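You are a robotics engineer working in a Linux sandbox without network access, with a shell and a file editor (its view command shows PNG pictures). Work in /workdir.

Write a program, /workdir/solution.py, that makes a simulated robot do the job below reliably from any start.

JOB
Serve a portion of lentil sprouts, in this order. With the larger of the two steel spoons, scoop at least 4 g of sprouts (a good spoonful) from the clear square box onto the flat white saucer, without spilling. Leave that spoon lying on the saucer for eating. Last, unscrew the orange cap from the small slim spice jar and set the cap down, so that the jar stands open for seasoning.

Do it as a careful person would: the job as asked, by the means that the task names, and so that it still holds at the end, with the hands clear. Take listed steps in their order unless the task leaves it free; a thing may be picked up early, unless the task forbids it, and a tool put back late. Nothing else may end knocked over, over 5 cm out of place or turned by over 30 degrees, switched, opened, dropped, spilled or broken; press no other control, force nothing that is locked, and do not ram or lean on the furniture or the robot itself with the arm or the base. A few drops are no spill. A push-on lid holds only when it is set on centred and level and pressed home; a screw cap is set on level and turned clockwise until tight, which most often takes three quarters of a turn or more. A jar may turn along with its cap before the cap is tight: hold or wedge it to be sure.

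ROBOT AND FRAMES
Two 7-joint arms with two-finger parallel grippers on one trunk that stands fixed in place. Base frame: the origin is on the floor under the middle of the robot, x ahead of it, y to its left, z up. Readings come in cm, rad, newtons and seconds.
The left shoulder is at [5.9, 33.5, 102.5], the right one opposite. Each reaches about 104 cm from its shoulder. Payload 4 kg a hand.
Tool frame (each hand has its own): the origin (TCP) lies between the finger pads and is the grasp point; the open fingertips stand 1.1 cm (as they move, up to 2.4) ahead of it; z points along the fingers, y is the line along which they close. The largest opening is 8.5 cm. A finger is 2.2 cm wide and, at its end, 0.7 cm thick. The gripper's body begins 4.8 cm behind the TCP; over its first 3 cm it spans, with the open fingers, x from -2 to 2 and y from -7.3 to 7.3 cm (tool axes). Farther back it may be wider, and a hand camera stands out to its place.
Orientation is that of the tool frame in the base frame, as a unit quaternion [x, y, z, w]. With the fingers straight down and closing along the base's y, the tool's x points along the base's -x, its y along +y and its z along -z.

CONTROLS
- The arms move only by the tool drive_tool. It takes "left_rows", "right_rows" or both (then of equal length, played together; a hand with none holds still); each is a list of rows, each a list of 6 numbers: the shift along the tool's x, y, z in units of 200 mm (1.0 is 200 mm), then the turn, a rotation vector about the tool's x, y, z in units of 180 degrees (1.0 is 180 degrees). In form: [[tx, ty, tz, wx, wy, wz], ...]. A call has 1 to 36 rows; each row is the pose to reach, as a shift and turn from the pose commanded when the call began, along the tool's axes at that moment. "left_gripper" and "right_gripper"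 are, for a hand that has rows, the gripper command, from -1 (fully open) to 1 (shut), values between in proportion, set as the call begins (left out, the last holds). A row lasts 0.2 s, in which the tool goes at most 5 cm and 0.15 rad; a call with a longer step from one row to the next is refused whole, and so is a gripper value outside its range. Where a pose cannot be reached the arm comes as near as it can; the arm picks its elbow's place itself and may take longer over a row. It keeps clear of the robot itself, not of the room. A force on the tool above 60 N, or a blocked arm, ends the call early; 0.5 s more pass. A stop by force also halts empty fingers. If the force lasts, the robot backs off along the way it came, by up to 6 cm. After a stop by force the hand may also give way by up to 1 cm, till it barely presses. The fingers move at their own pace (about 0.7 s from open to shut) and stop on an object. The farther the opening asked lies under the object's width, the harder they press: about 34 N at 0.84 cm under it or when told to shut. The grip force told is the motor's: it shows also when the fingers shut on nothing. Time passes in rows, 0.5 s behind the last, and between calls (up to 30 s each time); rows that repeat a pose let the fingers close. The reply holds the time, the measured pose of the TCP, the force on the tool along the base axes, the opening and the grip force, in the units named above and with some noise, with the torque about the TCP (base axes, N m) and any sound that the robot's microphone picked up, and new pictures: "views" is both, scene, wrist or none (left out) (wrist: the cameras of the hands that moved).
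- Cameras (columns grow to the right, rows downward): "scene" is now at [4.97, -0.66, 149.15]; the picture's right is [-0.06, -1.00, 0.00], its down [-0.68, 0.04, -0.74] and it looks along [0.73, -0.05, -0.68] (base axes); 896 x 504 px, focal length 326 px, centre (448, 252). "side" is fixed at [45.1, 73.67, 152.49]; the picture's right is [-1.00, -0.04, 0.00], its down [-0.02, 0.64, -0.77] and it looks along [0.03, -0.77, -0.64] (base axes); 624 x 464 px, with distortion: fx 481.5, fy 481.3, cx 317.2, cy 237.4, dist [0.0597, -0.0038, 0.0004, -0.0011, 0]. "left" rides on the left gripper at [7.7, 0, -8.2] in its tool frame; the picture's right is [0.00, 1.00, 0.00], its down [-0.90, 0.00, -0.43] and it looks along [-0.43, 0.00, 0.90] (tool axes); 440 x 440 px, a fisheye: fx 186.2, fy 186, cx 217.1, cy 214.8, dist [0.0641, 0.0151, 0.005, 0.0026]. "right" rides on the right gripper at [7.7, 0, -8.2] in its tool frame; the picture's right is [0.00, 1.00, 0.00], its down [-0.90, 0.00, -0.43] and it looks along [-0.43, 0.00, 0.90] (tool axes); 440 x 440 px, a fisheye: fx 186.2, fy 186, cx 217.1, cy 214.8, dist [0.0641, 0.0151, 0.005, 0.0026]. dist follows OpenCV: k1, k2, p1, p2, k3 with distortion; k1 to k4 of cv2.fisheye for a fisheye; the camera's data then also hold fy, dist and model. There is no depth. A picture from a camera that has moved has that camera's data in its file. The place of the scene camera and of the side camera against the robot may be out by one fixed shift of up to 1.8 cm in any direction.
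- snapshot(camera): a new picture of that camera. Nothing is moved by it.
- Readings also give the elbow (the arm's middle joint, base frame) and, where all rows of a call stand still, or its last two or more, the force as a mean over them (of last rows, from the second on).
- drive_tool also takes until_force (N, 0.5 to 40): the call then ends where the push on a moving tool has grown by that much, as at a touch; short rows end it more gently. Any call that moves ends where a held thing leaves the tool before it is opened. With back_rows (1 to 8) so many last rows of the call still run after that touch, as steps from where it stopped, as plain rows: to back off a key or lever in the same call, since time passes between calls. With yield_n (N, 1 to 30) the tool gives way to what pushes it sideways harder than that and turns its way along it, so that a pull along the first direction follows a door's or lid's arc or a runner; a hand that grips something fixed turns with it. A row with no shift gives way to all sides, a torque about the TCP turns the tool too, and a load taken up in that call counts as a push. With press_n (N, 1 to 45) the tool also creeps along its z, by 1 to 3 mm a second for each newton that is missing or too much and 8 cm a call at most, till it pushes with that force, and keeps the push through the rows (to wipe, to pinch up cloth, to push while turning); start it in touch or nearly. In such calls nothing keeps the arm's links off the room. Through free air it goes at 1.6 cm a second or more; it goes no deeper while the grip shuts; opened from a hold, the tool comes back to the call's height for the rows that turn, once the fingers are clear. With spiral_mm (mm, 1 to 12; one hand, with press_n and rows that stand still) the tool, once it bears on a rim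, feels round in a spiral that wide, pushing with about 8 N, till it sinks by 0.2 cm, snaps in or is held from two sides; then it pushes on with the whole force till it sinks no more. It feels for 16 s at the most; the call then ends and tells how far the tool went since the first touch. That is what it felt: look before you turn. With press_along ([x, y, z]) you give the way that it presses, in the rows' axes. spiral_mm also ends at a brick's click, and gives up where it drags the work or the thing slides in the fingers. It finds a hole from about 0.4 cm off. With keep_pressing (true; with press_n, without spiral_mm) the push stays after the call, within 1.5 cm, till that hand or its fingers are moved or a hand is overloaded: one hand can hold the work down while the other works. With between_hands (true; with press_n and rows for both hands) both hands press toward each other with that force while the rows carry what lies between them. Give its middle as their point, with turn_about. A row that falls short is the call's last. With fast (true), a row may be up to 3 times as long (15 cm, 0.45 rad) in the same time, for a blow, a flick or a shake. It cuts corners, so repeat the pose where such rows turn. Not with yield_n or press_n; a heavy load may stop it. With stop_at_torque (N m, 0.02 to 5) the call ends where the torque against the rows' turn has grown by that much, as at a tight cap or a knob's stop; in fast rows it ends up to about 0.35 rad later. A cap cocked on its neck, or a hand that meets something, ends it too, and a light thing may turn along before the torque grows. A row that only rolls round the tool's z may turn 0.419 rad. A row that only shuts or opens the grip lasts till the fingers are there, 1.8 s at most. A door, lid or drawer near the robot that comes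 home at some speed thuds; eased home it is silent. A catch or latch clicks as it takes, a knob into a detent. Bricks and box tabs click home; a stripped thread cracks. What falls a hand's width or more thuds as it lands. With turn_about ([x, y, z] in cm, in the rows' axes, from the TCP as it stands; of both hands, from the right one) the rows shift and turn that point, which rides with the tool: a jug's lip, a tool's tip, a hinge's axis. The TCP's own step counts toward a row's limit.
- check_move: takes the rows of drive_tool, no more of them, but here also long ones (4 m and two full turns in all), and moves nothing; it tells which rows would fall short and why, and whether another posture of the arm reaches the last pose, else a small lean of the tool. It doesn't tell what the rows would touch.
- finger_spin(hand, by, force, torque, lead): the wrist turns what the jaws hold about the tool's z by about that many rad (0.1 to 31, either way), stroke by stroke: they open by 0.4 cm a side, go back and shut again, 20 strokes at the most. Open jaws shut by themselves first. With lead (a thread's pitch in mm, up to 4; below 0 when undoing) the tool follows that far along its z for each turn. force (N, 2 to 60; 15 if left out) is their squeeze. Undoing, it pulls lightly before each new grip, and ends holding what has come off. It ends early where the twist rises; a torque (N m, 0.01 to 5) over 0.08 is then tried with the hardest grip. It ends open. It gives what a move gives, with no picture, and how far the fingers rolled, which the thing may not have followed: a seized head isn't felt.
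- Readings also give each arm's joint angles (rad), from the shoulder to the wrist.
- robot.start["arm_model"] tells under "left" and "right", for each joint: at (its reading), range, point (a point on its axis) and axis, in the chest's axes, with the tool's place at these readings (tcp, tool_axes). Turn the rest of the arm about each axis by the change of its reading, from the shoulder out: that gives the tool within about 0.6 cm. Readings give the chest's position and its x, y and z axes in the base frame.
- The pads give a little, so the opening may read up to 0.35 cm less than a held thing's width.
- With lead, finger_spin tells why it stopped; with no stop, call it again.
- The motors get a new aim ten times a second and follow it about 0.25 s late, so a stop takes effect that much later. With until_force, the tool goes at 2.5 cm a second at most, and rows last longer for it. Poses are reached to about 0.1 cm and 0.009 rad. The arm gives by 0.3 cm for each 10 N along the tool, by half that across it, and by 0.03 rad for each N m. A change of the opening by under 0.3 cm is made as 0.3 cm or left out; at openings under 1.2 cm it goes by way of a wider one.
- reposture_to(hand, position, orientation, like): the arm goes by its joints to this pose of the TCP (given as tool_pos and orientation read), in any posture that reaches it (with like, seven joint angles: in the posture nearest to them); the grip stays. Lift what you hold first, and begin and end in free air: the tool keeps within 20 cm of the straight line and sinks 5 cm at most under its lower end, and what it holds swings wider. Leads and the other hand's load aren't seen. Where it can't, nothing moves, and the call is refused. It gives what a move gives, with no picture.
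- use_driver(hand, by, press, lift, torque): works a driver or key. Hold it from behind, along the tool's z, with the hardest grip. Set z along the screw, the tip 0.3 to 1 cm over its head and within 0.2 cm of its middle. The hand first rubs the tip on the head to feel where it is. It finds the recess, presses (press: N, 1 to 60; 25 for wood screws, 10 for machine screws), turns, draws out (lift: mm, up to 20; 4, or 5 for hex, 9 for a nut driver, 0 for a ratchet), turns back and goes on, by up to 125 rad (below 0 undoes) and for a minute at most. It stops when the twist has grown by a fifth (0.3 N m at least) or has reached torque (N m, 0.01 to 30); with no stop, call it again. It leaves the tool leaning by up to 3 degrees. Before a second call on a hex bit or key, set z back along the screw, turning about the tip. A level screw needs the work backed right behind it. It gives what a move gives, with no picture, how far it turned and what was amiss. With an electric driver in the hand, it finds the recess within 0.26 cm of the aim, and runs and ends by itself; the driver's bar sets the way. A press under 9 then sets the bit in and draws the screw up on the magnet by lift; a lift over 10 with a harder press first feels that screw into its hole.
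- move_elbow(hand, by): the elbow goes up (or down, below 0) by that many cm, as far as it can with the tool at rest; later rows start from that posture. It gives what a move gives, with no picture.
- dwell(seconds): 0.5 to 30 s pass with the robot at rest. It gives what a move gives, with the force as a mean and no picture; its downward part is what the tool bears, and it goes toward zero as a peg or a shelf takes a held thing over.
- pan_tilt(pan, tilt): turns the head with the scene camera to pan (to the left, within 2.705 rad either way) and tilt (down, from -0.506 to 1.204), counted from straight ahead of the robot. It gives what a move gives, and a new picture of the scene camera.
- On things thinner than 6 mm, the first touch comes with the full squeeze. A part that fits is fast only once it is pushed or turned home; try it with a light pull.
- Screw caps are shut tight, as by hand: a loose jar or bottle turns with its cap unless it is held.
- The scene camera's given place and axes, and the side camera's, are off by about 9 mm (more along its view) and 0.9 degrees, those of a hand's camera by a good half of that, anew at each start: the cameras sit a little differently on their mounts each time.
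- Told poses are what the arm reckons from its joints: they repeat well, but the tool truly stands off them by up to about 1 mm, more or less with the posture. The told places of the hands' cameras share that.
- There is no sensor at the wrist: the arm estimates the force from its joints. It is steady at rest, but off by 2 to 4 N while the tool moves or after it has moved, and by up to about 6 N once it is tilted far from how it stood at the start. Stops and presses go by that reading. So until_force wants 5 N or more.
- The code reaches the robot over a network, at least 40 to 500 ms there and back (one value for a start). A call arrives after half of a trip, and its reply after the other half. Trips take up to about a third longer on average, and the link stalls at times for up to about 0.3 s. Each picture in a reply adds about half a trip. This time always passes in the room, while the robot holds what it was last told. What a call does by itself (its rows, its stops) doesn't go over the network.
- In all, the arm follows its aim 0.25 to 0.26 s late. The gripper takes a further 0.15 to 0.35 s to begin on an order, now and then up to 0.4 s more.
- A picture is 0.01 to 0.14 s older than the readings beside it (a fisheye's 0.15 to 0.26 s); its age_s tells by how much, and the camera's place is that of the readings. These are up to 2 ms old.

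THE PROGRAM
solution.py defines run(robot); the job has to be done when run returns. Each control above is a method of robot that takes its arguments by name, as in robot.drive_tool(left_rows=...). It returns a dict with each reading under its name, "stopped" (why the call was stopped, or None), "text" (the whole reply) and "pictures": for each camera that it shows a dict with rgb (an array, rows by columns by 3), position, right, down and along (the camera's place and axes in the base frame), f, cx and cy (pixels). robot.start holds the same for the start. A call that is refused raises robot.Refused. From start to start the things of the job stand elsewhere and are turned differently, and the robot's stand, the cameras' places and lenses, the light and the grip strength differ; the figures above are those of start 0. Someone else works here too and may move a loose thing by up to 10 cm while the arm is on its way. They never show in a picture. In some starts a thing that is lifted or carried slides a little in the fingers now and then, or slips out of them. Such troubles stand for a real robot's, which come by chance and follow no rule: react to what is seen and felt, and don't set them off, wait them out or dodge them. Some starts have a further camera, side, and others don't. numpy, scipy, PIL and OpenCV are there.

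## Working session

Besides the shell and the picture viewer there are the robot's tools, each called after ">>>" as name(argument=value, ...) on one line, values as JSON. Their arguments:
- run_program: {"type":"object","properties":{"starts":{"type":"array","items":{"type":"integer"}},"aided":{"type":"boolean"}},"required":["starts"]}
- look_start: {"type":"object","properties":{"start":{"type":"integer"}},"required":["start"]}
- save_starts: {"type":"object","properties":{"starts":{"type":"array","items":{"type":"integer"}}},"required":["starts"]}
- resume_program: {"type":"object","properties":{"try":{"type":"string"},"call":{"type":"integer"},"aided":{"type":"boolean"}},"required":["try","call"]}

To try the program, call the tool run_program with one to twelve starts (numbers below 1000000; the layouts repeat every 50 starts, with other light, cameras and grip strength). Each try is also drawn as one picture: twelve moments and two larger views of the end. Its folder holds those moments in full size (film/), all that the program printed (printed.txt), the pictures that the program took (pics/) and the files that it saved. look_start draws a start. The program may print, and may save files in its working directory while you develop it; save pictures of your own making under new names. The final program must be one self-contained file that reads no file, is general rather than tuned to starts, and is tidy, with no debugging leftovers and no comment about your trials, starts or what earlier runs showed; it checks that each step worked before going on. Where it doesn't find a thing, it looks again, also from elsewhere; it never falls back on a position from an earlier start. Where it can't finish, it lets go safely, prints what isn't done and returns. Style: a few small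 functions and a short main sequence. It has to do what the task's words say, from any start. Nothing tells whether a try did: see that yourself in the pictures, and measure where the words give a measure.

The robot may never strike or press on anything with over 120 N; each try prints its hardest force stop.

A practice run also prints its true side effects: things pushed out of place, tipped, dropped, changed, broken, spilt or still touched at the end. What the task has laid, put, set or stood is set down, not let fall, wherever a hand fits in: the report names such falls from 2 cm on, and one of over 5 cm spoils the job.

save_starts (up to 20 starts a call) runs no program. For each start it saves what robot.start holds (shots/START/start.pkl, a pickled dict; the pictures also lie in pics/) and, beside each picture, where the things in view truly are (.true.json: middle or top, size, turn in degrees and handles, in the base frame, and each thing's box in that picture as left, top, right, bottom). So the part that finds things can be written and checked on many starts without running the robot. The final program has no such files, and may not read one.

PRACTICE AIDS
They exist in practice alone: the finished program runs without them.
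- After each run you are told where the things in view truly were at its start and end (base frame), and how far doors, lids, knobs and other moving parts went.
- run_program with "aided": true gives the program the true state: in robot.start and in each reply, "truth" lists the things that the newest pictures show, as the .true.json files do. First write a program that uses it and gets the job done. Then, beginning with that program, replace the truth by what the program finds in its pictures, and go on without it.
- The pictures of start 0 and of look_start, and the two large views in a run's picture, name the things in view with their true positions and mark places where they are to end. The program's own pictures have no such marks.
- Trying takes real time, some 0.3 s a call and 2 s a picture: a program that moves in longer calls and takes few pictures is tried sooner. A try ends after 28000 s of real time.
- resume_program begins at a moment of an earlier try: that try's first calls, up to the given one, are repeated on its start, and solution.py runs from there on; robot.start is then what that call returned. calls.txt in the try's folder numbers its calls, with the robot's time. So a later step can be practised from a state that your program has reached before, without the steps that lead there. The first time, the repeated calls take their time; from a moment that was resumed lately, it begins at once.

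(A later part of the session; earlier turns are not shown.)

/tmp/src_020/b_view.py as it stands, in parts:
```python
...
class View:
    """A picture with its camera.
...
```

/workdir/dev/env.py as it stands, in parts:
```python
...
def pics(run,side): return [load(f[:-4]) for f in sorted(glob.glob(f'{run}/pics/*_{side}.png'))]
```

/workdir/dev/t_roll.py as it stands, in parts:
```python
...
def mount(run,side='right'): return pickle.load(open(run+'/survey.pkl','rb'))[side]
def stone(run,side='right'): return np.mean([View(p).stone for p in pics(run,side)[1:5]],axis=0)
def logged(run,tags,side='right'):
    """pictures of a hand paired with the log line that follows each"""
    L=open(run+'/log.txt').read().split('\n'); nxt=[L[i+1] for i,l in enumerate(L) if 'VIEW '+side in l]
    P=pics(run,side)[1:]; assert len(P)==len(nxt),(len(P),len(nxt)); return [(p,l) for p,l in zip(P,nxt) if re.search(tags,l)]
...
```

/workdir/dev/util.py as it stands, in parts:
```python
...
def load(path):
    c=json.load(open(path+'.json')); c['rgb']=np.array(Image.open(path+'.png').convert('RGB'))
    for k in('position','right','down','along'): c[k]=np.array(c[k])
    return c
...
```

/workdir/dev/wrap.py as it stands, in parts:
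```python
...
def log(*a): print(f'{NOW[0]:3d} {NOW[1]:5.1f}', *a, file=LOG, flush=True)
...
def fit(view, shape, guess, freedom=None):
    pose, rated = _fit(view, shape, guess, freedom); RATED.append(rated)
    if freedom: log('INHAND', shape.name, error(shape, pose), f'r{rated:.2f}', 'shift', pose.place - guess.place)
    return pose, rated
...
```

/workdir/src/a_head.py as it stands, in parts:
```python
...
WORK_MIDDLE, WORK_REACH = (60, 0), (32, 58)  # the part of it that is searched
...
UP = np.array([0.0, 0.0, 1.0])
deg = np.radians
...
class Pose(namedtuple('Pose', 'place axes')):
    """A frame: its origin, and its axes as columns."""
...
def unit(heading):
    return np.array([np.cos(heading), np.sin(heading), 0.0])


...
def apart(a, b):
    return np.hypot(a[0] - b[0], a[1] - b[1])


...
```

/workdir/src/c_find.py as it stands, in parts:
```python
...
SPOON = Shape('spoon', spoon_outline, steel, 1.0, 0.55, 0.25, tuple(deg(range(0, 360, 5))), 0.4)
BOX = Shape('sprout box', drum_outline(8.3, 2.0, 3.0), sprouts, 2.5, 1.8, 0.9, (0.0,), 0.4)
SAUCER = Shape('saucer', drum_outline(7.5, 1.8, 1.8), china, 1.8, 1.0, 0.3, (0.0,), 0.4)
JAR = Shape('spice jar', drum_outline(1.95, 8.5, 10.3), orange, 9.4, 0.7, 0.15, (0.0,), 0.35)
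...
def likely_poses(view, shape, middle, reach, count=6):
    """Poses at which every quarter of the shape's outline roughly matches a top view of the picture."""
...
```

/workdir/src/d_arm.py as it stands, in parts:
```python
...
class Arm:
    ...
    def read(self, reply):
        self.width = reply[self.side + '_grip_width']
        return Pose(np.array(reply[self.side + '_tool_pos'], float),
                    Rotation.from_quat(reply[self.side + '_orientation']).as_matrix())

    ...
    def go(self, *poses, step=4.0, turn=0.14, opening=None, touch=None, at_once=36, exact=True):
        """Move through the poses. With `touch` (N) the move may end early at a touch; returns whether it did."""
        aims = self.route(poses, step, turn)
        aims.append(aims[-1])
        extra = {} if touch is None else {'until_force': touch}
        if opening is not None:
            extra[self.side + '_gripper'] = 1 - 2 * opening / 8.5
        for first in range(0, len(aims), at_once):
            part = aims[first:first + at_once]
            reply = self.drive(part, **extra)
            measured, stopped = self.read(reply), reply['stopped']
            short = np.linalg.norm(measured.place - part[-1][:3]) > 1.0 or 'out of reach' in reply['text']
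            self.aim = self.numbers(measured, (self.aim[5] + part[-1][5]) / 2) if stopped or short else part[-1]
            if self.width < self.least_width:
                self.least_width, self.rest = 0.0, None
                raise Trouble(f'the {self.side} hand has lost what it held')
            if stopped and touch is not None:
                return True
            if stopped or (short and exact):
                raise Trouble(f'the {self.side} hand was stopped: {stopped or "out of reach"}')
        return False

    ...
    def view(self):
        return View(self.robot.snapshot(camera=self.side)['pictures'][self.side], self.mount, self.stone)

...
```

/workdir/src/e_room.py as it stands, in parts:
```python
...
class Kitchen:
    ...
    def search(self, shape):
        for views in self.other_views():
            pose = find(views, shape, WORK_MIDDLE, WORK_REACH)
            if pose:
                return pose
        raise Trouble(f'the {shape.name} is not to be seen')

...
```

```bash
cd /workdir && ls; ls dev; cat dev/wrap.py; cat dev/t_roll.py; cat dev/env.py; cat dev/lg.sh dev/rep.sh dev/build.sh dev/ed.py
```

```text
dev
ls_truth.py
pics
runs
shots
solution.py
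src
start0
base.py
build.sh
e1.py
e2.py
e3.py
e4.py
e5.py
e6.py
e7.py
ed.py
env.py
lg.sh
rep.sh
show.py
t_bare.py
t_box.py
t_cal.py
t_col.py
t_jar.py
t_jarplan.py
t_mock.py
t_nudge.py
t_onsaucer.py
t_plan.py
t_roll.py
t_scene.py
t_show.py
t_sp.py
t_tea.py
t_view.py
tr.py
util.py
wrap.py


# ---- dev logging
import traceback, pickle
_run, _fit, _calibrate = run, fit, calibrate
LOG = open('log.txt', 'w'); TRUTH = {}; NOW = [0, 0]
def log(*a): print(f'{NOW[0]:3d} {NOW[1]:5.1f}', *a, file=LOG, flush=True)
np.set_printoptions(precision=2, suppress=True, linewidth=170)
class Proxy:
    def __init__(s, robot): s.r = robot; s.start = robot.start; s.Refused = robot.Refused; s.note(robot.start)
    def note(s, r):
        for t in r.get('truth', []):
            old = TRUTH.get(t['name'])
            if old and t['name'] not in ('spoon', 'lid', 'spice jar', 'lemon') and np.linalg.norm(np.subtract(old['centre'], t['centre'])) > 0.25: log('MOVED', t['name'], old['centre'], t['centre'], t.get('yaw'))
            TRUTH[t['name']] = t
    def __getattr__(s, name):
        f = getattr(s.r, name)
        def call(**k):
            try: r = f(**k)
            except s.Refused as e: log('REFUSED', name, str(e)[:80]); raise
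            if name != 'check_move': NOW[0] += 1
            NOW[1] = r.get('time', NOW[1]); s.note(r)
            if name == 'drive_tool':
                side = 'left' if 'left_rows' in k else 'right'
                log('  go', side[0], len(k[side + '_rows']), np.array(r[side + '_tool_pos']), 'w', r[side + '_grip_width'], 'F', np.array(r[side + '_wrist_force']).round(0), 'Tz', r[side + '_torque'][2], 'q', np.array(r[side + '_joint angles'])[4:], 'el', round(r[side + '_elbow'][2]), r['stopped'] or '', 'REACH' * ('reach' in r['text']))
                if r['stopped'] and 'until_force' not in k: log('TEXT', r['text'][:300].replace('\n', ' | '))
            if name == 'check_move' and 'fall short' in r['text']: log('  check', r['text'][:110].replace('\n', ' '))
            return r
        return call
def error(shape, pose):
    t = TRUTH.get({'spice jar': 'lid'}.get(shape.name, shape.name))
    if not t or not pose: return str(pose and pose.place)
    c = pose.carry(np.array({'spoon': [-6.5, 0, .9], 'spice jar': [0, 0, 9.4], 'saucer': [0, 0, .9], 'sprout box': [0, 0, 3.3]}[shape.name]))
    return f"true {t['centre']} y{t['yaw']} t{t['tilt']} err {c - t['centre']}" + (f" {np.degrees(wrap(pose.heading - deg(t['yaw']))):.0f}deg" if shape is SPOON else '')
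RATED = []
def fit(view, shape, guess, freedom=None):
    pose, rated = _fit(view, shape, guess, freedom); RATED.append(rated)
    if freedom: log('INHAND', shape.name, error(shape, pose), f'r{rated:.2f}', 'shift', pose.place - guess.place)
    return pose, rated
def calibrate(p, m):
    mount, n = _calibrate(p, m); log('CAL', mount[:3], np.degrees(mount[3:]), n); return mount, n
def traced(owner, name, after):
    f = owner[name] if isinstance(owner, dict) else getattr(owner, name)
    def g(*a, **k):
        RATED.clear(); out = f(*a, **k); after(out, *a); return out
    if isinstance(owner, dict): owner[name] = g
    else: setattr(owner, name, g)
G = globals()
def held(arm):
    t = TRUTH.get('spoon')
    return f"| held {arm.pose.inverse().carry(np.array(t['centre']))} t{t['tilt']}" if t and arm.rest else ''
traced(Kitchen, 'look', lambda out, k, arm, shape: log('LOOK', shape.name, f'off {out:.1f}', error(shape, k.where[shape]), f'r{max(RATED):.2f} n{len(RATED)}', held(arm)))
traced(Arm, 'confirm', lambda out, arm, what, *a: log('CONFIRM', what))
traced(Arm, 'view', lambda out, arm: log('  VIEW', arm.side))
traced(Kitchen, 'search', lambda out, k, shape: log('SEARCH', shape.name, error(shape, out)))
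def surveyed(out, k):
    for shape, pose in k.where.items(): log('SURVEY', shape.name, error(shape, pose))
    pickle.dump(dict(where={s.name: tuple(p) for s, p in k.where.items()}, bare=k.bare, left=k.left.mount, right=k.right.mount), open('survey.pkl', 'wb'))
traced(Kitchen, 'survey', surveyed)
traced(G, 'on_saucer', lambda out, k: log('GRAMS steel', 'area', round(out[0], 1), round(out[1], 1), TRUTH.get('spoon', {}).get('centre'), TRUTH.get('spoon', {}).get('yaw')))
traced(G, 'plan_spoon_grasp', lambda out, k: log('PLAN spoon', out[0][-1].place, out[0][-1].axes[:, 2], out[1] and (out[1].place, round(np.degrees(out[1].heading)))))
traced(G, 'plan_bowl_path', lambda out, k, shape, *a: log('PLAN', shape.name, round(np.degrees(out[0].heading)), 'lean', round(np.degrees(np.arcsin(out[1].axes[2, 0])))))
traced(G, 'plan_jar_grasp', lambda out, k: log('PLAN jar', round(np.degrees(out[0][0].heading)), 'room', round(k.room((k.where[JAR] @ out[0][-1]).carry(hand_points(JAR_OPENING)), JAR), 1)))
traced(G, 'cap_place', lambda out, k, g, way, gr: log('PLAN cap', out.place, round(np.degrees(out.heading)), 'work', way[0].place[:2], round(np.degrees((way[0] @ g).heading)), 'h', jar_carry_height(k, g, way, gr)))
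traced(G, 'cap_is_down', lambda out, k: log('CAPDOWN', out))
def _peek(arm, tag):
    if arm.side == 'right' and arm.aim[1] > 0 and arm.width < 3: arm.view(); t = TRUTH.get('spoon', {}); log(tag, t.get('centre'), t.get('yaw'), t.get('tilt'))
_release = Arm.release
def _rel(self, *a): _peek(self, 'PRE'); _release(self, *a); _peek(self, 'POST')
Arm.release = _rel
_init = Trouble.__init__
def _tr(self, *a): log('TROUBLE', *a); _init(self, *a)
Trouble.__init__ = _tr
def run(robot):
    try: _run(Proxy(robot))
    except Exception: log(traceback.format_exc()); print(traceback.format_exc()[-300:])
    log('END', {n: (t['centre'], t['yaw'], t['tilt']) for n, t in TRUTH.items() if n in ('spoon', 'saucer', 'lid', 'spice jar', 'sprout box')})
from env import *
import re
def mount(run,side='right'): return pickle.load(open(run+'/survey.pkl','rb'))[side]
def stone(run,side='right'): return np.mean([View(p).stone for p in pics(run,side)[1:5]],axis=0)
def logged(run,tags,side='right'):
    """pictures of a hand paired with the log line that follows each"""
    L=open(run+'/log.txt').read().split('\n'); nxt=[L[i+1] for i,l in enumerate(L) if 'VIEW '+side in l]
    P=pics(run,side)[1:]; assert len(P)==len(nxt),(len(P),len(nxt)); return [(p,l) for p,l in zip(P,nxt) if re.search(tags,l)]
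def truepose(l):
    m=re.search(r'true \[(.*?)\] y(\S+) t(\d+)',l); c=np.array(eval(m[1])); y=deg(float(m[2]))
    return Pose(c+6.5*unit(y)-0.9*UP,turned(y)),int(m[3])
if __name__=='__main__':
  for run in sorted(glob.glob('/workdir/runs/'+sys.argv[1]+'*')):
    o=run[-7:]; st=stone(run)
    for p,l in logged(run,'(LOOK|INHAND) spoon')[:8]:
        g,t=truepose(l); o+=' %.0f/%.0f'%tuple(100*fit(View(p,mount(run),s),SPOON,g)[1] for s in (None,st))
    print(o)
import sys,glob,json,pickle,time,os
sys.path.insert(0,'/workdir/dev')
from util import load,sheet
from tr import things,start
import numpy as np, warnings
warnings.filterwarnings('ignore')
np.set_printoptions(precision=2,suppress=True,linewidth=170)
for f in sorted(glob.glob('/workdir/src/[a-z]_*.py')): exec(compile(open(f).read(),f,'exec'))
RUNS=sorted(glob.glob('/workdir/runs/010_*')+glob.glob('/workdir/runs/011_*'))
def pics(run,side): return [load(f[:-4]) for f in sorted(glob.glob(f'{run}/pics/*_{side}.png'))]
#!/bin/bash
# lg.sh RUNDIR from_time nlines
grep -v -e VIEW -e TEXT -e check -e SURVEY -e CAL /workdir/runs/$1/log.txt | awk -v t=$2 '$2>=t' | head -$3 | sed 's/ q \[.*\] el/ el/; s/ Tz [-0-9.]*//; s/ n[0-9]* / /; s/stopped in row/row/; s/(.* hand): the//; s/  */ /g' | cut -c1-${4:-125}
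#!/bin/bash
# short digest of a batch
for d in /workdir/runs/$1_*; do echo -n "${d#*start}: A"; grep GRAMS $d/log.txt | awk '{printf " %s", $6}'; echo -n " held"; grep 'held \[' $d/log.txt | sed 's/.*held//; s/  */ /g' | sed -n '$p' | tr -d '\n'; echo -n " nudge:"; grep -E 'LOOK.* off ([3-9]|[1-9][0-9]|inf)' $d/log.txt | awk '{printf " %s", $4}'; echo -n " | "; grep -c -e SEARCH $d/log.txt | tr -d '\n'; grep MOVED $d/log.txt | awk '{print $4}' | sort -u | tr '\n' ' '; grep 'PLAN jar' $d/log.txt | tail -1 | cut -c15- | tr -d '\n'; echo " minr $(grep LOOK $d/log.txt | grep -o ' r[0-9.-]* n' | tr -d ' rn' | sort -n | head -1)"; done
#!/bin/bash
cd /workdir; cat src/[a-z]_*.py > solution.py; [ "$1" = dev ] && cat dev/wrap.py >> solution.py; python3 -c "import ast;ast.parse(open('solution.py').read())"; wc -l solution.py
def sub(p, old, new):
    p='/workdir/'+p; s=open(p).read(); assert s.count(old)==1,(p,old,s.count(old)); open(p,'w').write(s.replace(old,new))
def between(p, a, b, new):
    p='/workdir/'+p; s=open(p).read(); i=s.index(a); j=s.index(b,i) if b else len(s); open(p,'w').write(s[:i]+new+s[j:])
```

```bash
cd /workdir; ls runs | tail -14; grep -E 'SURVEY|TROUBLE|SEARCH|CAL' runs/022*start17/log.txt | head -30; ls runs/022*start17 runs/022*start17/pics | head -60
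```

```text
021_start4
021_start9
022_start13
022_start14
022_start15
022_start17
022_start18
022_start19
022_start20
022_start21
022_start22
022_start24
022_start25
022_start26
 15  26.1 CAL [ 0.04 -0.26 -0.01] [-0.12 -0.02 -0.28] 366
 28  47.4 CAL [0.07 0.04 0.26] [0.59 0.26 0.57] 384
 28  47.4 SURVEY sprout box true [46.0, 6.2, 93.3] y-90.0 t0 err [ 0.25 -0.11  0.  ]
 28  47.4 SURVEY saucer true [42.0, 27.2, 90.9] y110.0 t0 err [ 0.23 -0.14  0.  ]
 28  47.4 SURVEY spice jar true [64.1, 23.5, 99.4] y-111.0 t0 err [ 2.73 31.35  0.  ]
 28  47.4 SURVEY spoon true [63.0, -14.9, 90.9] y88.0 t0 err [ 0.02 -0.29  0.  ] -0deg
 73 123.5 TROUBLE the hand finds no way to take the jar
 80 141.3 TROUBLE the hand finds no way to take the jar
 86 155.1 TROUBLE the hand finds no way to take the jar
 92 169.2 TROUBLE the hand finds no way to take the jar
 98 183.1 TROUBLE the hand finds no way to take the jar
104 196.6 TROUBLE the hand finds no way to take the jar
110 210.0 TROUBLE the hand finds no way to take the jar
116 223.2 TROUBLE the hand finds no way to take the jar
runs/022_start17:
calls.txt
film
film.png
log.txt
pics
printed.txt
solution.py
survey.pkl

runs/022_start17/pics:
000_left.json
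000_left.png
000_right.json
000_right.png
000_scene.json
000_scene.png
000_side.json
000_side.png
004_scene.json
004_scene.png
007_left.json
007_left.png
011_left.json
011_left.png
015_left.json
015_left.png
018_left.json
018_left.png
023_right.json
023_right.png
027_right.json
027_right.png
031_right.json
031_right.png
034_right.json
034_right.png
038_right.json
038_right.png
041_right.json
041_right.png
043_right.json
043_right.png
047_right.json
047_right.png
050_right.json
050_right.png
053_right.json
053_right.png
055_right.json
055_right.png
069_right.json
069_right.png
072_right.json
072_right.png
073_right.json
073_right.png
078_right.json
078_right.png
083_right.json
```

```bash
cd /workdir && cat > dev/t_sv.py <<'E'
from t_roll import *
def survey_views(run):
    sc=View(pics(run,'scene')[1]); V=[]
    for side in ('left','right'):
        P=pics(run,side)[1:5]; st=stone(run,side); V+=[View(p,mount(run,side),st) for p in P]
    return sc,V
def truth0(run):
    L=open(run+'/log.txt').read(); out={}
    for m in re.finditer(r'SURVEY (.*?) true \[(.*?)\] y(\S+)',L): out.setdefault(m[1],(np.array(eval(m[2])),float(m[3])))
    return out
if __name__=='__main__':
    run=glob.glob('/workdir/runs/'+sys.argv[1])[0]; sc,V=survey_views(run)
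    for k,v in enumerate([sc]+V):
        fits=sorted([fit(v,JAR,g) for g in likely_poses(v,JAR,WORK_MIDDLE,WORK_REACH)],key=lambda f:-f[1])[:3]
        print(k,[(p.place[:2].round(0).tolist(),round(r,2)) for p,r in fits])
E
cd dev && python3 t_sv.py 022_start17
```

```text
0 [([63.0, 55.0], 0.58), ([59.0, 21.0], 0.57), ([62.0, 22.0], 0.52)]
1 [([64.0, 23.0], 0.77), ([63.0, 25.0], 0.53), ([51.0, 13.0], 0.04)]
2 [([64.0, 23.0], 0.71), ([64.0, 23.0], 0.71), ([67.0, 55.0], 0.64)]
3 [([64.0, 23.0], 0.69), ([64.0, 23.0], 0.69), ([63.0, 23.0], 0.54)]
4 [([64.0, 23.0], 0.79), ([85.0, 28.0], 0.1), ([85.0, 28.0], 0.03)]
5 [([84.0, -44.0], 0.1), ([84.0, -44.0], 0.1), ([83.0, -44.0], 0.05)]
6 [([59.0, 11.0], 0.11), ([49.0, -1.0], 0.1), ([48.0, 3.0], 0.05)]
7 [([63.0, 20.0], 0.53), ([63.0, 19.0], 0.47), ([63.0, 19.0], 0.47)]
8 [([64.0, 19.0], 0.74), ([64.0, 19.0], 0.74), ([93.0, -32.0], 0.38)]
```

```bash
cd /workdir && python3 -c "
from PIL import Image
a=Image.open('runs/022_start17/pics/004_scene.png').crop((0,60,560,400)); b=Image.open('runs/022_start17/pics/011_left.png')
s=Image.new('RGB',(1000,440)); s.paste(a,(0,0)); s.paste(b,(560,0)); s.save('/tmp/a.png')"
```

```text
(no output)
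```

View /tmp/a.png

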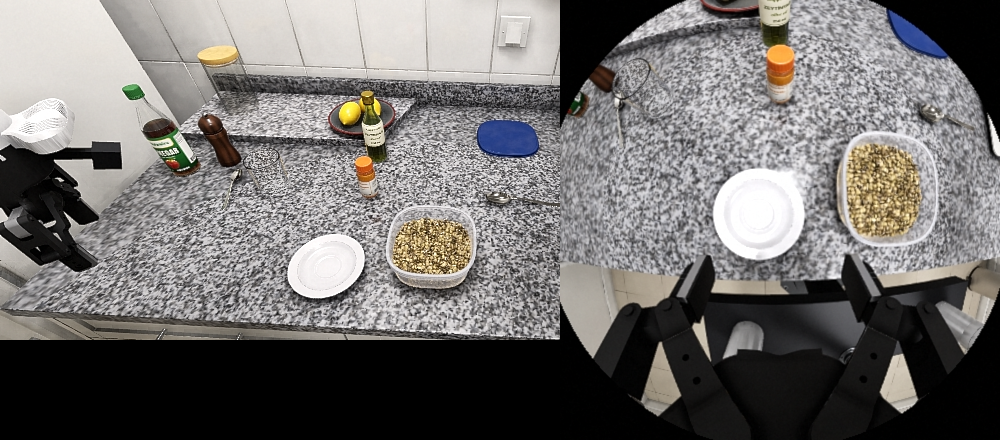

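```bash
cd /workdir && nproc && cat > dev/t_sv2.py <<'E'
from t_sv import *
from multiprocessing import Pool
def orange2(view):
    hue = np.minimum(view.red, view.warm - view.red / 2)
    bright=np.clip((cv2.GaussianBlur(view.rgb[...,0],(0,0),.8)/view.stone[0]-0.55)/0.25,0,1)
    return bright*(np.clip((hue - 0.05) / 0.25, 0, 1) + np.clip((hue - 0.5) / 0.6, 0, 0.5))
JAR2=JAR._replace(tint=orange2,name='jar2')
def one(run):
    try: sc,V=survey_views(run); T=truth0(run)
    except Exception as e: return run[-12:]+' -'
    o=run[-12:]
    for sh in (BOX,SAUCER,JAR,JAR2,SPOON):
        c,y=T['spice jar' if sh is JAR2 else sh.name]
        if sh is SPOON: c=c+6.5*unit(deg(y))
        good=[];bad=[];err=[]
        for v in V:
            F=[fit(v,sh,g) for g in likely_poses(v,sh,WORK_MIDDLE,WORK_REACH)]
            g=max([(r,apart(p.place,c)) for p,r in F if apart(p.place,c)<6]+[(0,0)]); good.append(g)
            bad.append(max([r for p,r in F if apart(p.place,c)>=6]+[0]))
        g=sorted(good)[::-1]
        o+=' |%s %2.0f %2.0f %2.0f e%.1f b%2.0f'%(sh.name[:4],100*g[0][0],100*g[1][0],100*g[2][0],g[0][1],100*max(bad))
    return o
if __name__=='__main__':
    runs=sorted(sum([glob.glob('/workdir/runs/%s_*'%r) for r in sys.argv[1:]],[]))
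    with Pool(4) as p:
        for o in p.imap(one,runs): print(o,flush=True)
E
cd dev && time OMP_NUM_THREADS=1 python3 t_sv2.py 020 021 022
```

```text
2
/020_start10 |spro 100 80 80 e0.0 b20 |sauc 92 92 87 e0.1 b18 |spic 86 65 64 e4.5 b44 |jar2 79 69 69 e4.5 b16 |spoo 62 42 41 e0.4 b37
/020_start11 |spro 99 98 97 e0.4 b 4 |sauc 95 85 73 e0.1 b16 |spic 77 74 73 e0.2 b41 |jar2 82 80 74 e0.1 b 8 |spoo 85 80 76 e0.1 b43
/020_start12 |spro 100 66 63 e0.2 b16 |sauc 92 88 86 e0.1 b35 |spic 89 88 79 e0.2 b42 |jar2 89 79 76 e0.2 b17 |spoo 104 102 85 e0.1 b29
/020_start13 |spro 100 99 58 e0.3 b15 |sauc 95 95 83 e0.3 b36 |spic 107 76 75 e0.1 b43 |jar2 110 79 75 e0.1 b33 |spoo 56 53 53 e0.5 b29
/020_start14 |spro 100 81 71 e0.6 b28 |sauc 99 98 88 e0.1 b28 |spic 77 70 69 e0.1 b56 |jar2 77 74 73 e0.1 b41 |spoo 103 89 81 e0.1 b36
/020_start15 |spro 97 75 70 e1.0 b33 |sauc 96 95 93 e0.3 b51 |spic 77 77 74 e0.1 b45 |jar2 77 73 68 e0.4 b17 |spoo 90 74 66 e0.2 b25
/020_start16 |spro 100 100 62 e0.1 b 0 |sauc 94 76 73 e0.3 b24 |spic 92 86 77 e0.2 b14 |jar2 92 78 77 e0.2 b20 |spoo 68 65 63 e0.1 b56
/020_start17 |spro 100 84 63 e0.3 b 7 |sauc 98 97 87 e0.2 b41 |spic 77 72 70 e0.1 b40 |jar2 77 73 72 e0.1 b14 |spoo 77 76 74 e0.2 b24
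/020_start18 |spro 100 95 83 e0.7 b29 |sauc 97 96 94 e0.2 b39 |spic 77 58 39 e0.2 b43 |jar2 77 70 62 e0.2 b41 |spoo 111 72 46 e0.3 b35
/020_start33 |spro 99 96 67 e0.5 b41 |sauc 93 85 83 e0.3 b35 |spic 79 79 76 e0.1 b40 |jar2 79 79 74 e0.1 b15 |spoo 92 63 62 e0.3 b40
s/020_start4 |spro 100 99 76 e0.3 b10 |sauc 96 95 88 e0.1 b57 |spic 77 76 75 e0.1 b46 |jar2 78 76 75 e0.1 b14 |spoo 86 83 73 e0.1 b23
s/020_start9 |spro 96 87 82 e0.9 b32 |sauc 91 88 87 e0.2 b35 |spic 76 74 73 e0.2 b60 |jar2 82 74 73 e0.2 b12 |spoo 109 97 87 e0.1 b36
s/021_start0 |spro 100 97 96 e0.3 b 0 |sauc 94 83 83 e0.1 b30 |spic 78 77 75 e0.1 b30 |jar2 77 75 65 e0.2 b25 |spoo 113 97 66 e0.2 b34
/021_start17 |spro 100 82 65 e0.3 b 7 |sauc 98 97 86 e0.3 b40 |spic 80 77 76 e0.7 b36 |jar2 79 76 74 e0.2 b10 |spoo 75 75 74 e0.2 b33
/021_start18 |spro 100 98 82 e0.7 b27 |sauc 96 96 94 e0.2 b38 |spic 76 57 43 e0.3 b43 |jar2 76 70 62 e0.3 b27 |spoo 104 73 47 e0.3 b36
/021_start19 |spro 100 94 94 e0.3 b 0 |sauc 92 80 75 e0.1 b31 |spic 77 77 77 e0.0 b50 |jar2 84 77 77 e0.1 b11 |spoo 69 67 62 e0.2 b37
/021_start22 |spro 100 99 90 e0.1 b 4 |sauc 92 91 88 e0.2 b23 |spic 76 75 70 e0.1 b55 |jar2 75 70 67 e0.2 b38 |spoo 100 68 56 e0.2 b48
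/021_start23 |spro 100 87 83 e0.4 b 2 |sauc 97 93 81 e0.1 b21 |spic 72 72 69 e0.1 b16 |jar2 73 73 72 e0.2 b13 |spoo 94 85 73 e0.4 b21
/021_start25 |spro 98 97 91 e0.7 b10 |sauc 93 89 87 e0.1 b36 |spic 77 72  0 e0.1 b51 |jar2 77 74  0 e0.1 b47 |spoo 105 97 92 e0.0 b53
/021_start26 |spro 100 98 74 e0.4 b39 |sauc 90 79 71 e0.1 b34 |spic 76 67 60 e0.1 b29 |jar2 76 72 57 e0.1 b22 |spoo 95 74 64 e0.1 b34
/021_start28 |spro 99 77 71 e0.4 b26 |sauc 94 77 72 e0.1 b19 |spic 76 76 72 e0.1 b17 |jar2 77 76 76 e0.2 b17 |spoo 100 84 61 e0.1 b45
/021_start34 |spro 100 89 87 e0.1 b 7 |sauc 93 80 80 e0.1 b28 |spic 76 74 72 e0.1 b48 |jar2 77 77 72 e0.1 b36 |spoo 95 74 65 e0.1 b64
s/021_start4 |spro 100 99 73 e0.3 b 8 |sauc 96 94 89 e0.1 b53 |spic 77 75 75 e0.1 b48 |jar2 79 75 75 e0.1 b15 |spoo 87 83 72 e0.1 b55
s/021_start9 |spro 95 91 81 e1.0 b28 |sauc 95 91 88 e0.2 b35 |spic 76 74 73 e0.2 b41 |jar2 79 74 73 e0.2 b13 |spoo 107 99 89 e0.2 b35
/022_start13 |spro 100 98 59 e0.3 b20 |sauc 95 95 82 e0.1 b35 |spic 111 81 76 e0.2 b43 |jar2 111 80 79 e0.2 b32 |spoo 57 55 52 e0.6 b30
/022_start14 |spro 100 79 71 e0.6 b30 |sauc 99 98 89 e0.1 b25 |spic 77 73 69 e0.1 b56 |jar2 77 76 29 e0.1 b55 |spoo 103 89 81 e0.1 b42
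/022_start15 |spro 99 75 70 e1.0 b33 |sauc 97 95 93 e0.3 b50 |spic 78 76 75 e0.1 b40 |jar2 76 73 68 e0.4 b21 |spoo 92 74 68 e0.2 b35
/022_start17 |spro 99 88 71 e0.3 b10 |sauc 97 97 85 e0.3 b40 |spic 79 77 74 e0.7 b64 |jar2 77 74 74 e0.2 b31 |spoo 77 74 73 e0.3 b26
/022_start18 |spro 100 98 80 e0.7 b27 |sauc 97 96 94 e0.2 b39 |spic 77 58 48 e0.3 b39 |jar2 77 63 58 e0.3 b29 |spoo 103 74 46 e0.3 b34
/022_start19 |spro 100 95 94 e0.2 b 0 |sauc 92 76 69 e0.1 b32 |spic 77 76 76 e0.0 b50 |jar2 89 77 76 e0.1 b 9 |spoo 69 69 62 e0.2 b54
/022_start20 |spro 100 89 89 e0.1 b 6 |sauc 97 93 93 e0.1 b36 |spic 83 75 74 e3.7 b38 |jar2 75 74 71 e0.2 b48 |spoo 110 101  0 e0.3 b37
/022_start21 |spro 100 96 87 e0.3 b37 |sauc 91 91 88 e0.1 b34 |spic 90 71 70 e4.5 b23 |jar2 79 74 73 e4.5 b11 |spoo 113 72 56 e0.1 b35
/022_start22 |spro 100 99 91 e0.1 b11 |sauc 92 91 89 e0.3 b39 |spic 76 76 69 e0.0 b53 |jar2 76 69 67 e0.2 b38 |spoo 100 66 53 e0.3 b50
/022_start24 |spro 89 89 61 e1.1 b 8 |sauc 95 92 92 e0.0 b52 |spic 78 76 75 e0.2 b58 |jar2 76 75 72 e0.2 b22 |spoo 104 88 77 e0.3 b56
/022_start25 |spro 98 98 92 e0.7 b13 |sauc 91 90 88 e0.1 b38 |spic 78 73  0 e0.1 b51 |jar2 78 74  0 e0.1 b46 |spoo 102 93 92 e0.1 b57
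/022_start26 |spro 100 96 80 e0.5 b39 |sauc 90 79 78 e0.1 b36 |spic 75 62 58 e0.1 b25 |jar2 75 73 65 e0.1 b19 |spoo 93 74 64 e0.1 b34
real	5m32.622s
user	10m50.440s
sys	0m7.449s
```

```bash
cd /workdir && cat > dev/t_sv3.py <<'E'
from t_sv2 import *
def one(run):
    sc,V=survey_views(run); T=truth0(run); out={}
    for sh in (JAR,JAR2,SPOON):
        c,y=T['spice jar' if sh is JAR2 else sh.name]
        if sh is SPOON: c=c+6.5*unit(deg(y))
        out[sh.name]=(c,[[(p.place,p.heading,r) for p,r in [fit(v,sh,g) for g in likely_poses(v,sh,WORK_MIDDLE,WORK_REACH)]] for v in [sc]+V])
    return run,out
if __name__=='__main__':
    runs=sorted(sum([glob.glob('/workdir/runs/%s_*'%r) for r in sys.argv[1:]],[]))
    with Pool(2) as p: pickle.dump(p.map(one,runs),open('/tmp/fits.pkl','wb'))
E
cd dev && time OMP_NUM_THREADS=1 python3 t_sv3.py 020 021 022 && cat > /tmp/x.py <<'E'
import pickle,numpy as np
D=pickle.load(open('/tmp/fits.pkl','rb'))
ap=lambda a,b:np.hypot(a[0]-b[0],a[1]-b[1])
for name in ('spice jar','jar2','spoon'):
    M=[];S=[];E=[]
    for run,o in D:
        c,F=o[name]
        S.append((round(max([r for p,h,r in F[0] if ap(p,c)<8]+[0]),2),round(max([r for p,h,r in F[0] if ap(p,c)>=8]+[0]),2)))
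        F=F[1:]
        sc=[(sum(max([r2 for p2,h2,r2 in f if ap(p,p2)<2]+[0])**3 for f in F)+r**3,p,r) for f in F for p,h,r in f]
        good=max([s for s,p,r in sc if ap(p,c)<2.5]+[0]); bad=max([s for s,p,r in sc if ap(p,c)>=2.5]+[1e-3])
        M.append(round(good/bad,1)); E.append(round(ap(max(sc,key=lambda s:s[0])[1],c),1))
    print(name,'margins',sorted(M)[:8],'err',sorted(E)[-5:]); print('  scene',sorted(S,key=lambda s:s[0]-s[1])[:8])
E
python3 /tmp/x.py | sed 's/np.float64//g'
```

```text
spice jar margins [0.7, 1.0, 1.2, 1.6, 1.7, 2.0, 2.1, 2.2] err [(0.3), (0.3), (0.7), (0.7), (4.5)]
  scene [(0.57, 0.58), (0.57, 0.58), (0.57, 0.58), (0.46, 0.35), (0.47, 0.35), (0.46, 0.34), (0.59, 0.44), (0.68, 0.49)]
jar2 margins [1.1, 1.2, 1.5, 1.6, 1.7, 1.8, 1.9, 2.0] err [(0.3), (0.3), (0.4), (0.4), (0.6)]
  scene [(0.47, 0.37), (0.47, 0.37), (0.47, 0.36), (0.57, 0.19), (0.57, 0.19), (0.61, 0.13), (0.61, 0.13), (0.57, 0.08)]
spoon margins [4.2, 4.8, 5.0, 6.8, 6.9, 9.2, 9.3, 9.5] err [(0.3), (0.4), (0.4), (0.5), (0.6)]
  scene [(0, 0.24), (0.43, 0.4), (0.62, 0.56), (0.36, 0.26), (0.55, 0.45), (0.37, 0.26), (0.44, 0.24), (0.42, 0.17)]
real	6m10.654s
user	10m52.456s
sys	0m6.109s
```

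```bash
cd /workdir && cat > dev/t_j2.py <<'E'
from t_sv2 import *
for run in sorted(glob.glob('/workdir/runs/021_*')+glob.glob('/workdir/runs/022_*')):
    try: L=logged(run,'(LOOK|INHAND) spice')
    except AssertionError: continue
    o=run[-12:]; st=stone(run)
    for p,l in L[:4]:
        m=re.search(r'true \[(.*?)\]',l); c=np.array(eval(m[1])); g=Pose(c-9.4*UP,np.eye(3)); v=View(p,mount(run),st)
        a,b=(fit(v,s,g) for s in (JAR,JAR2))
        o+=' %.0f/%.0f %.2f/%.2f |'%(100*a[1],100*b[1],apart(a[0].place,c),apart(b[0].place,c))
    print(o)
E
cd dev; python3 t_j2.py
```

```text
s/021_start0 78/66 0.16/0.17 | 83/61 0.03/0.03 | 88/57 0.07/0.07 | 83/68 0.13/0.12 |
/021_start17 76/76 0.14/0.15 | 80/69 0.27/0.21 | 84/75 0.22/0.19 | 83/79 0.15/0.12 |
/021_start18 74/75 0.45/0.21 | 82/61 0.12/0.09 | 87/64 0.09/0.12 | 82/77 0.07/0.07 |
/021_start19 76/76 0.12/0.12 | 84/71 0.11/0.10 | 90/74 0.09/0.09 | 82/56 0.05/0.06 |
/021_start22 74/46 0.28/0.34 | 77/43 0.40/0.49 | 82/51 0.35/0.56 | 73/57 0.78/0.38 |
/021_start23 72/72 0.21/0.21 | 83/81 0.12/0.13 | 87/85 0.13/0.12 | 88/76 0.44/0.30 |
/021_start25 78/75 0.04/0.04 | 85/71 0.11/0.08 | 90/64 0.03/0.04 | 85/83 0.12/0.11 |
/021_start26 78/83 0.29/0.14 | 70/58 0.13/0.12 | 88/68 0.13/0.18 | 73/63 0.24/0.19 |
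/021_start28 76/80 0.04/0.06 | 86/70 0.05/0.05 | 89/63 0.00/0.04 | 85/46 0.17/0.09 |
/021_start34 76/77 0.21/0.21 | 82/84 0.07/0.04 | 83/87 0.12/0.13 | 76/76 0.15/0.15 |
s/021_start4 76/54 0.09/0.09 | 82/37 0.07/0.05 | 84/34 0.11/0.14 | 86/60 0.29/0.14 |
s/021_start9 76/69 0.14/0.14 | 85/60 0.17/0.14 | 90/62 0.13/0.11 | 87/52 0.14/0.13 |
/022_start13
/022_start14 77/76 0.06/0.03 | 83/60 0.07/0.06 | 88/54 0.15/0.14 | 91/60 0.35/0.34 |
/022_start15 78/57 0.18/0.22 | 84/53 0.22/0.22 | 87/51 0.21/0.21 | 84/56 0.47/0.47 |
/022_start17
/022_start18 74/76 0.42/0.22 | 84/79 0.18/0.16 | 89/70 0.12/0.14 | 82/55 0.12/0.09 |
/022_start19 77/77 0.14/0.14 | 84/81 0.12/0.12 | 90/76 0.08/0.08 | 82/55 0.06/0.07 |
/022_start20 67/75 0.12/0.13 | 77/79 0.19/0.15 | 87/84 0.17/0.12 | 90/51 0.17/0.10 |
/022_start21 76/76 0.25/0.25 | 74/74 0.19/0.19 | 77/73 0.19/0.19 | 84/74 0.19/0.20 |
/022_start22 73/51 0.23/0.32 | 77/34 0.29/0.24 | 79/49 0.34/0.47 | 78/56 0.79/0.42 |
/022_start24 75/77 0.08/0.06 | 82/67 0.07/0.06 | 92/72 0.08/0.08 | 87/57 0.10/0.07 |
/022_start25
/022_start26 77/73 0.31/0.14 | 76/84 0.38/0.21 | 71/61 0.09/0.11 | 67/61 0.15/0.15 |
```

```bash
cd /workdir && for d in runs/01[7-9]_* runs/02[02]_*; do n=$(grep -c 'lost what' $d/log.txt); [ $n -gt 0 ] && { echo "== $d box $(grep -m1 'SURVEY sprout' $d/log.txt | cut -d' ' -f1- | sed 's/.*true//; s/err.*//')"; grep -E 'lost what|SURVEY spoon|shut to' $d/log.txt | sed 's/err.*//; s/TROUBLE the//; s/hand has//; s/SURVEY spoon true//; s/what it held//' | awk '{$1=""; printf "%s;", $0}' | cut -c1-420; echo; }; done; echo; dev/lg.sh 022_start15 47 30
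```

```text
== runs/017_start10 box  [50.5, -6.7, 93.3] y86.0 t0 
 47.9 [76.8, -22.8, 90.9] y-102.0 t0; 256.3 right lost;

== runs/017_start28 box  [48.0, 3.0, 93.3] y-90.0 t0 
 53.1 [65.0, -16.0, 90.9] y18.0 t0; 80.8 right lost; 103.5 right lost;

== runs/020_start17 box  [46.0, 6.2, 93.3] y-90.0 t0 
 47.2 [63.0, -14.9, 90.9] y88.0 t0; 145.3 [63.1, -15.5, 90.9] y88.0 t4; 242.1 [63.1, -15.7, 90.9] y88.0 t0; 262.9 right lost; 316.6 [63.1, -16.2, 90.9] y88.0 t0;

== runs/020_start18 box  [56.0, -2.1, 93.3] y-90.0 t0 
 50.5 [56.0, -32.3, 90.9] y-55.0 t0; 71.8 right lost; 125.7 [54.1, -23.0, 90.9] y-26.0 t4; 143.0 right lost; 198.2 [53.8, -22.7, 90.9] y-25.0 t0; 294.3 [53.6, -22.4, 90.9] y-26.0 t0; 390.0 [53.3, -22.0, 90.9] y-26.0 t0; 409.4 right lost;

== runs/020_start4 box  [51.0, -7.1, 93.3] y-90.0 t0 
 58.1 [47.0, -28.8, 90.9] y153.0 t0; 84.0 right lost; 152.9 [47.5, -29.3, 90.9] y154.0 t0; 278.8 [47.8, -29.6, 90.9] y154.0 t4; 405.4 [48.5, -30.1, 90.9] y153.0 t2;

== runs/020_start9 box  [46.5, -2.6, 93.3] y-119.0 t0 
 52.8 [42.2, -37.8, 90.9] y69.0 t0; 161.3 [42.0, -38.2, 90.9] y69.0 t4; 186.3 right lost; 244.6 [41.5, -34.2, 90.9] y64.0 t0; 350.8 [41.3, -34.5, 90.9] y64.0 t0;

== runs/022_start13 box  [43.5, 7.3, 93.3] y174.0 t0 
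 46.2 [50.2, -8.1, 90.9] y-171.0 t0; 80.8 right shut to 0.29 cm; 134.6 [50.3, -15.6, 90.9] y-130.0 t17; 191.6 [50.3, -15.6, 90.9] y-130.0 t17; 223.2 right lost; 276.3 [55.4, -17.2, 90.9] y-114.0 t4; 301.8 right lost; 352.2 [39.5, -2.8, 90.9] y6.0 t4; 426.8 [39.5, -2.8, 90.9] y6.0 t4; 502.3 [39.5, -2.8, 90.9] y6.0 t4; 584.1 [39.5, -2.8, 90.9] y6.0 t4;

== runs/022_start15 box  [45.8, 1.9, 93.3] y-86.0 t0 
 54.3 [58.0, -15.8, 90.9] y-145.0 t0; 94.3 right lost; 156.4 [62.0, -17.5, 90.9] y-28.0 t14; 207.9 right lost; 271.1 [40.5, 21.3, 91.4] y43.0 t1;

== runs/022_start22 box  [56.0, -5.3, 93.3] y-90.0 t0 
 56.9 [49.1, -30.3, 90.9] y-104.0 t0; 81.2 right lost; 147.3 [48.8, -29.7, 90.9] y-100.0 t0;

== runs/022_start25 box  [59.1, -1.2, 93.3] y175.0 t0 
 44.5 [50.9, -32.8, 90.9] y175.0 t0; 89.0 right lost; 138.1 [50.4, -35.0, 90.9] y-37.0 t0; 165.9 right lost; 216.2 [54.4, -4.4, 95.3] y35.0 t27; 281.5 [54.4, -4.4, 95.3] y35.0 t27; 347.3 [54.4, -4.4, 95.3] y35.0 t27; 412.8 [54.4, -4.4, 95.3] y35.0 t27; 481.0 [54.4, -4.4, 95.3] y35.0 t27; 548.2 [54.4, -4.4, 95.3] y35.0 t27;


 23 47.6 go r 12 [ 51.99 -9.94 110.93] w 8.52 F [-1. 1. 1.] el 139 
 26 52.9 go r 12 [ 62.99 -17.97 110.94] w 8.52 F [-1. 1. 0.] el 141 
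 28 54.3 PLAN spoon [-8.94 0. 2.58] [ 0.25 -0. -0.97] (array([ 66., -12., 90.]), 20)
 29 68.5 go r 24 [ 60.02 -14.47 101.62] w 2.76 F [0. 0. 0.] el 128 
 30 68.5 LOOK spoon off 0.3 true [58.0, -15.8, 90.9] y-145.0 t0 err [0.25 0.02 0. ] 1deg r0.96 
 31 71.0 go r 5 [ 60.28 -14.31 95.06] w 2.76 F [ 1. 1. -0.] el 128 
 32 71.0 LOOK spoon off inf true [64.4, -15.8, 90.9] y-147.0 t14 err [-6.15 0.02 0. ] 3deg r0.20 
 33 74.0 go r 4 [ 60.26 -14.4 101.58] w 2.76 F [ 0. 1. -0.] el 128 
 34 74.0 LOOK spoon off 6.8 true [64.4, -15.8, 90.9] y-147.0 t14 err [ 0.33 -0.14 0. ] -1deg r1.05 
 34 74.0 PLAN spoon [-8.5 0. 2.38] [ 0. -0. -1.] (array([ 70., -16., 90.]), -10)
 35 77.5 go r 4 [ 66.42 -14.86 101.38] w 2.76 F [-0. 2. 1.] el 130 
 36 77.5 LOOK spoon off 0.6 true [64.4, -15.8, 90.9] y-147.0 t14 err [0.17 0.05 0. ] 1deg r0.89 
 37 79.9 go r 5 [ 66.2 -14.55 94.9 ] w 2.76 F [0. 1. 2.] el 130 
 38 79.9 LOOK spoon off 0.1 true [64.4, -15.8, 90.9] y-147.0 t14 err [ 0.08 -0.01 0. ] 1deg r0.77 
 39 82.1 go r 3 [ 66.13 -14.64 92.41] w 2.76 F [ 0. 2. -0.] el 129 
 40 82.1 LOOK spoon off 0.1 true [64.4, -15.8, 90.9] y-147.0 t14 err [0.03 0.06 0. ] 1deg r0.76 
 41 84.8 go r 3 [ 66.14 -14.66 92.42] w 0.96 F [ 0. 2. -0.] el 129 
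 42 86.6 go r 5 [ 66.11 -14.64 101.36] w 0.96 F [ 0. 2. -1.] el 130 
 43 92.5 go r 25 [ 61.59 -14.47 101.43] w 0.96 F [-1. 1. -0.] el 134 
 44 94.3 go r 5 [ 61.62 -14.46 95.38] w 0.28 F [ 1. 1. -0.] el 134 
 44 94.3 TROUBLE the right hand has lost what it held
 46 97.2 go l 3 [ 29.97 49.96 113.97] w 8.52 F [ 0. 0. -1.] el 144 
 47 98.6 go l 2 [ 29.93 50.06 114.05] w 8.52 F [ 0. -0. -1.] el 144 
 49 101.8 go r 3 [ 61.63 -14.45 95.4 ] w 2.0 F [1. 1. 0.] el 134 
 50 103.9 go r 6 [ 61.61 -14.44 106.04] w 2.0 F [ 0. 2. -1.] el 134 
 51 107.5 go r 14 [ 30.02 -50.08 114.06] w 2.0 F [1. 2. 0.] el 144 
 52 108.9 go l 2 [ 29.97 50.01 114.01] w 8.52 F [ 0. -0. -1.] el 145 
 53 110.2 go r 2 [ 30.07 -50.06 114.05] w 2.0 F [1. 2. 0.] el 145 
 55 113.1 go l 7 [ 50. 41.98 110.96] w 8.52 F [-2. -1. -2.] el 141 
 58 118.9 go l 15 [ 39.04 24.11 110.98] w 8.52 F [-1. -0. -1.] el 142 grep: runs/018_start28/log.txt: No such file or directory
bash: [: -gt: unary operator expected
grep: runs/019_start7/log.txt: No such file or directory
bash: [: -gt: unary operator expected
```

```bash
cd /workdir && dev/lg.sh 022_start25 140 16 110; ls runs/022_start25/pics | grep png | sed -n '28,48p' | tr '\n' ' '
```

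```text
 86 148.9 go r 8 [ 47.46 -32.93 101.66] w 2.76 F [0. 0. 0.] el 144 
 87 148.9 LOOK spoon off 0.1 true [50.4, -35.0, 90.9] y-37.0 t0 err [-0.17 0.1 0. ] 0deg r0.97 
 88 150.5 go r 5 [ 47.45 -32.82 95.17] w 2.76 F [-1. -1. -1.] el 143 
 89 150.5 LOOK spoon off 0.1 true [50.4, -35.0, 90.9] y-37.0 t0 err [-0.17 0.01 0. ] 0deg r0.80 
 90 151.8 go r 3 [ 47.48 -32.87 92.61] w 2.76 F [ 0. -1. -1.] el 143 
 91 151.8 LOOK spoon off 0.2 true [50.4, -35.0, 90.9] y-37.0 t0 err [-0.03 -0. 0. ] -1deg r0.96 
 92 153.7 go r 3 [ 47.45 -32.9 92.66] w 0.99 F [ 0. -1. -1.] el 143 
 93 155.4 go r 6 [ 47.43 -32.91 101.71] w 0.99 F [ 0. -1. -0.] el 144 
 94 155.4 INHAND spoon true [50.3, -35.1, 99.9] y-37.0 t0 err [-0.04 0.13 0. ] -1deg r0.74 shift [-0.11 0.02 0
 94 155.4 PLAN sprout box 33 lean -13
 95 159.3 go r 15 [ 50.77 -5.6 104.47] w 0.99 F [-0. -2. 1.] el 139 
 96 159.3 LOOK sprout box off 0.9 true [59.1, -1.2, 93.3] y175.0 t0 err [0.34 0.05 0. ] r0.91 | held [ 2.1 -0.
 97 161.1 go r 6 [ 51.59 -6.01 107.19] w 0.99 F [-0. -1. -0.] el 130 
 98 161.1 LOOK sprout box off 0.9 true [59.1, -1.2, 93.3] y175.0 t0 err [-0.51 -0.32 0. ] r0.91 | held [ 1.99 
 99 162.4 go r 3 [ 50.79 -6.48 103.53] w 0.99 F [-1. -1. -1.] el 130 
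100 162.4 LOOK sprout box off 0.3 true [59.1, -1.2, 93.3] y175.0 t0 err [-0.24 -0.35 0. ] r0.94 | held [ 1.96 
106_right.png 110_right.png 112_right.png 114_right.png 118_right.png 121_right.png 123_right.png 125_right.png 139_scene.png 142_left.png 145_left.png 149_left.png 152_left.png 157_right.png 160_right.png 164_right.png 167_right.png 177_scene.png 180_left.png 183_left.png 186_left.png 
```

```bash
cd /workdir && python3 -c "
from PIL import Image
d='runs/022_start25/pics/'
s=Image.new('RGB',(1320,880))
for k,n in enumerate(['125_right','145_left','152_left','160_right','164_right','167_right']): s.paste(Image.open(d+n+'.png'),(440*(k%3),440*(k//3)))
s.save('/tmp/a.png')"
```

```text
(no output)
```

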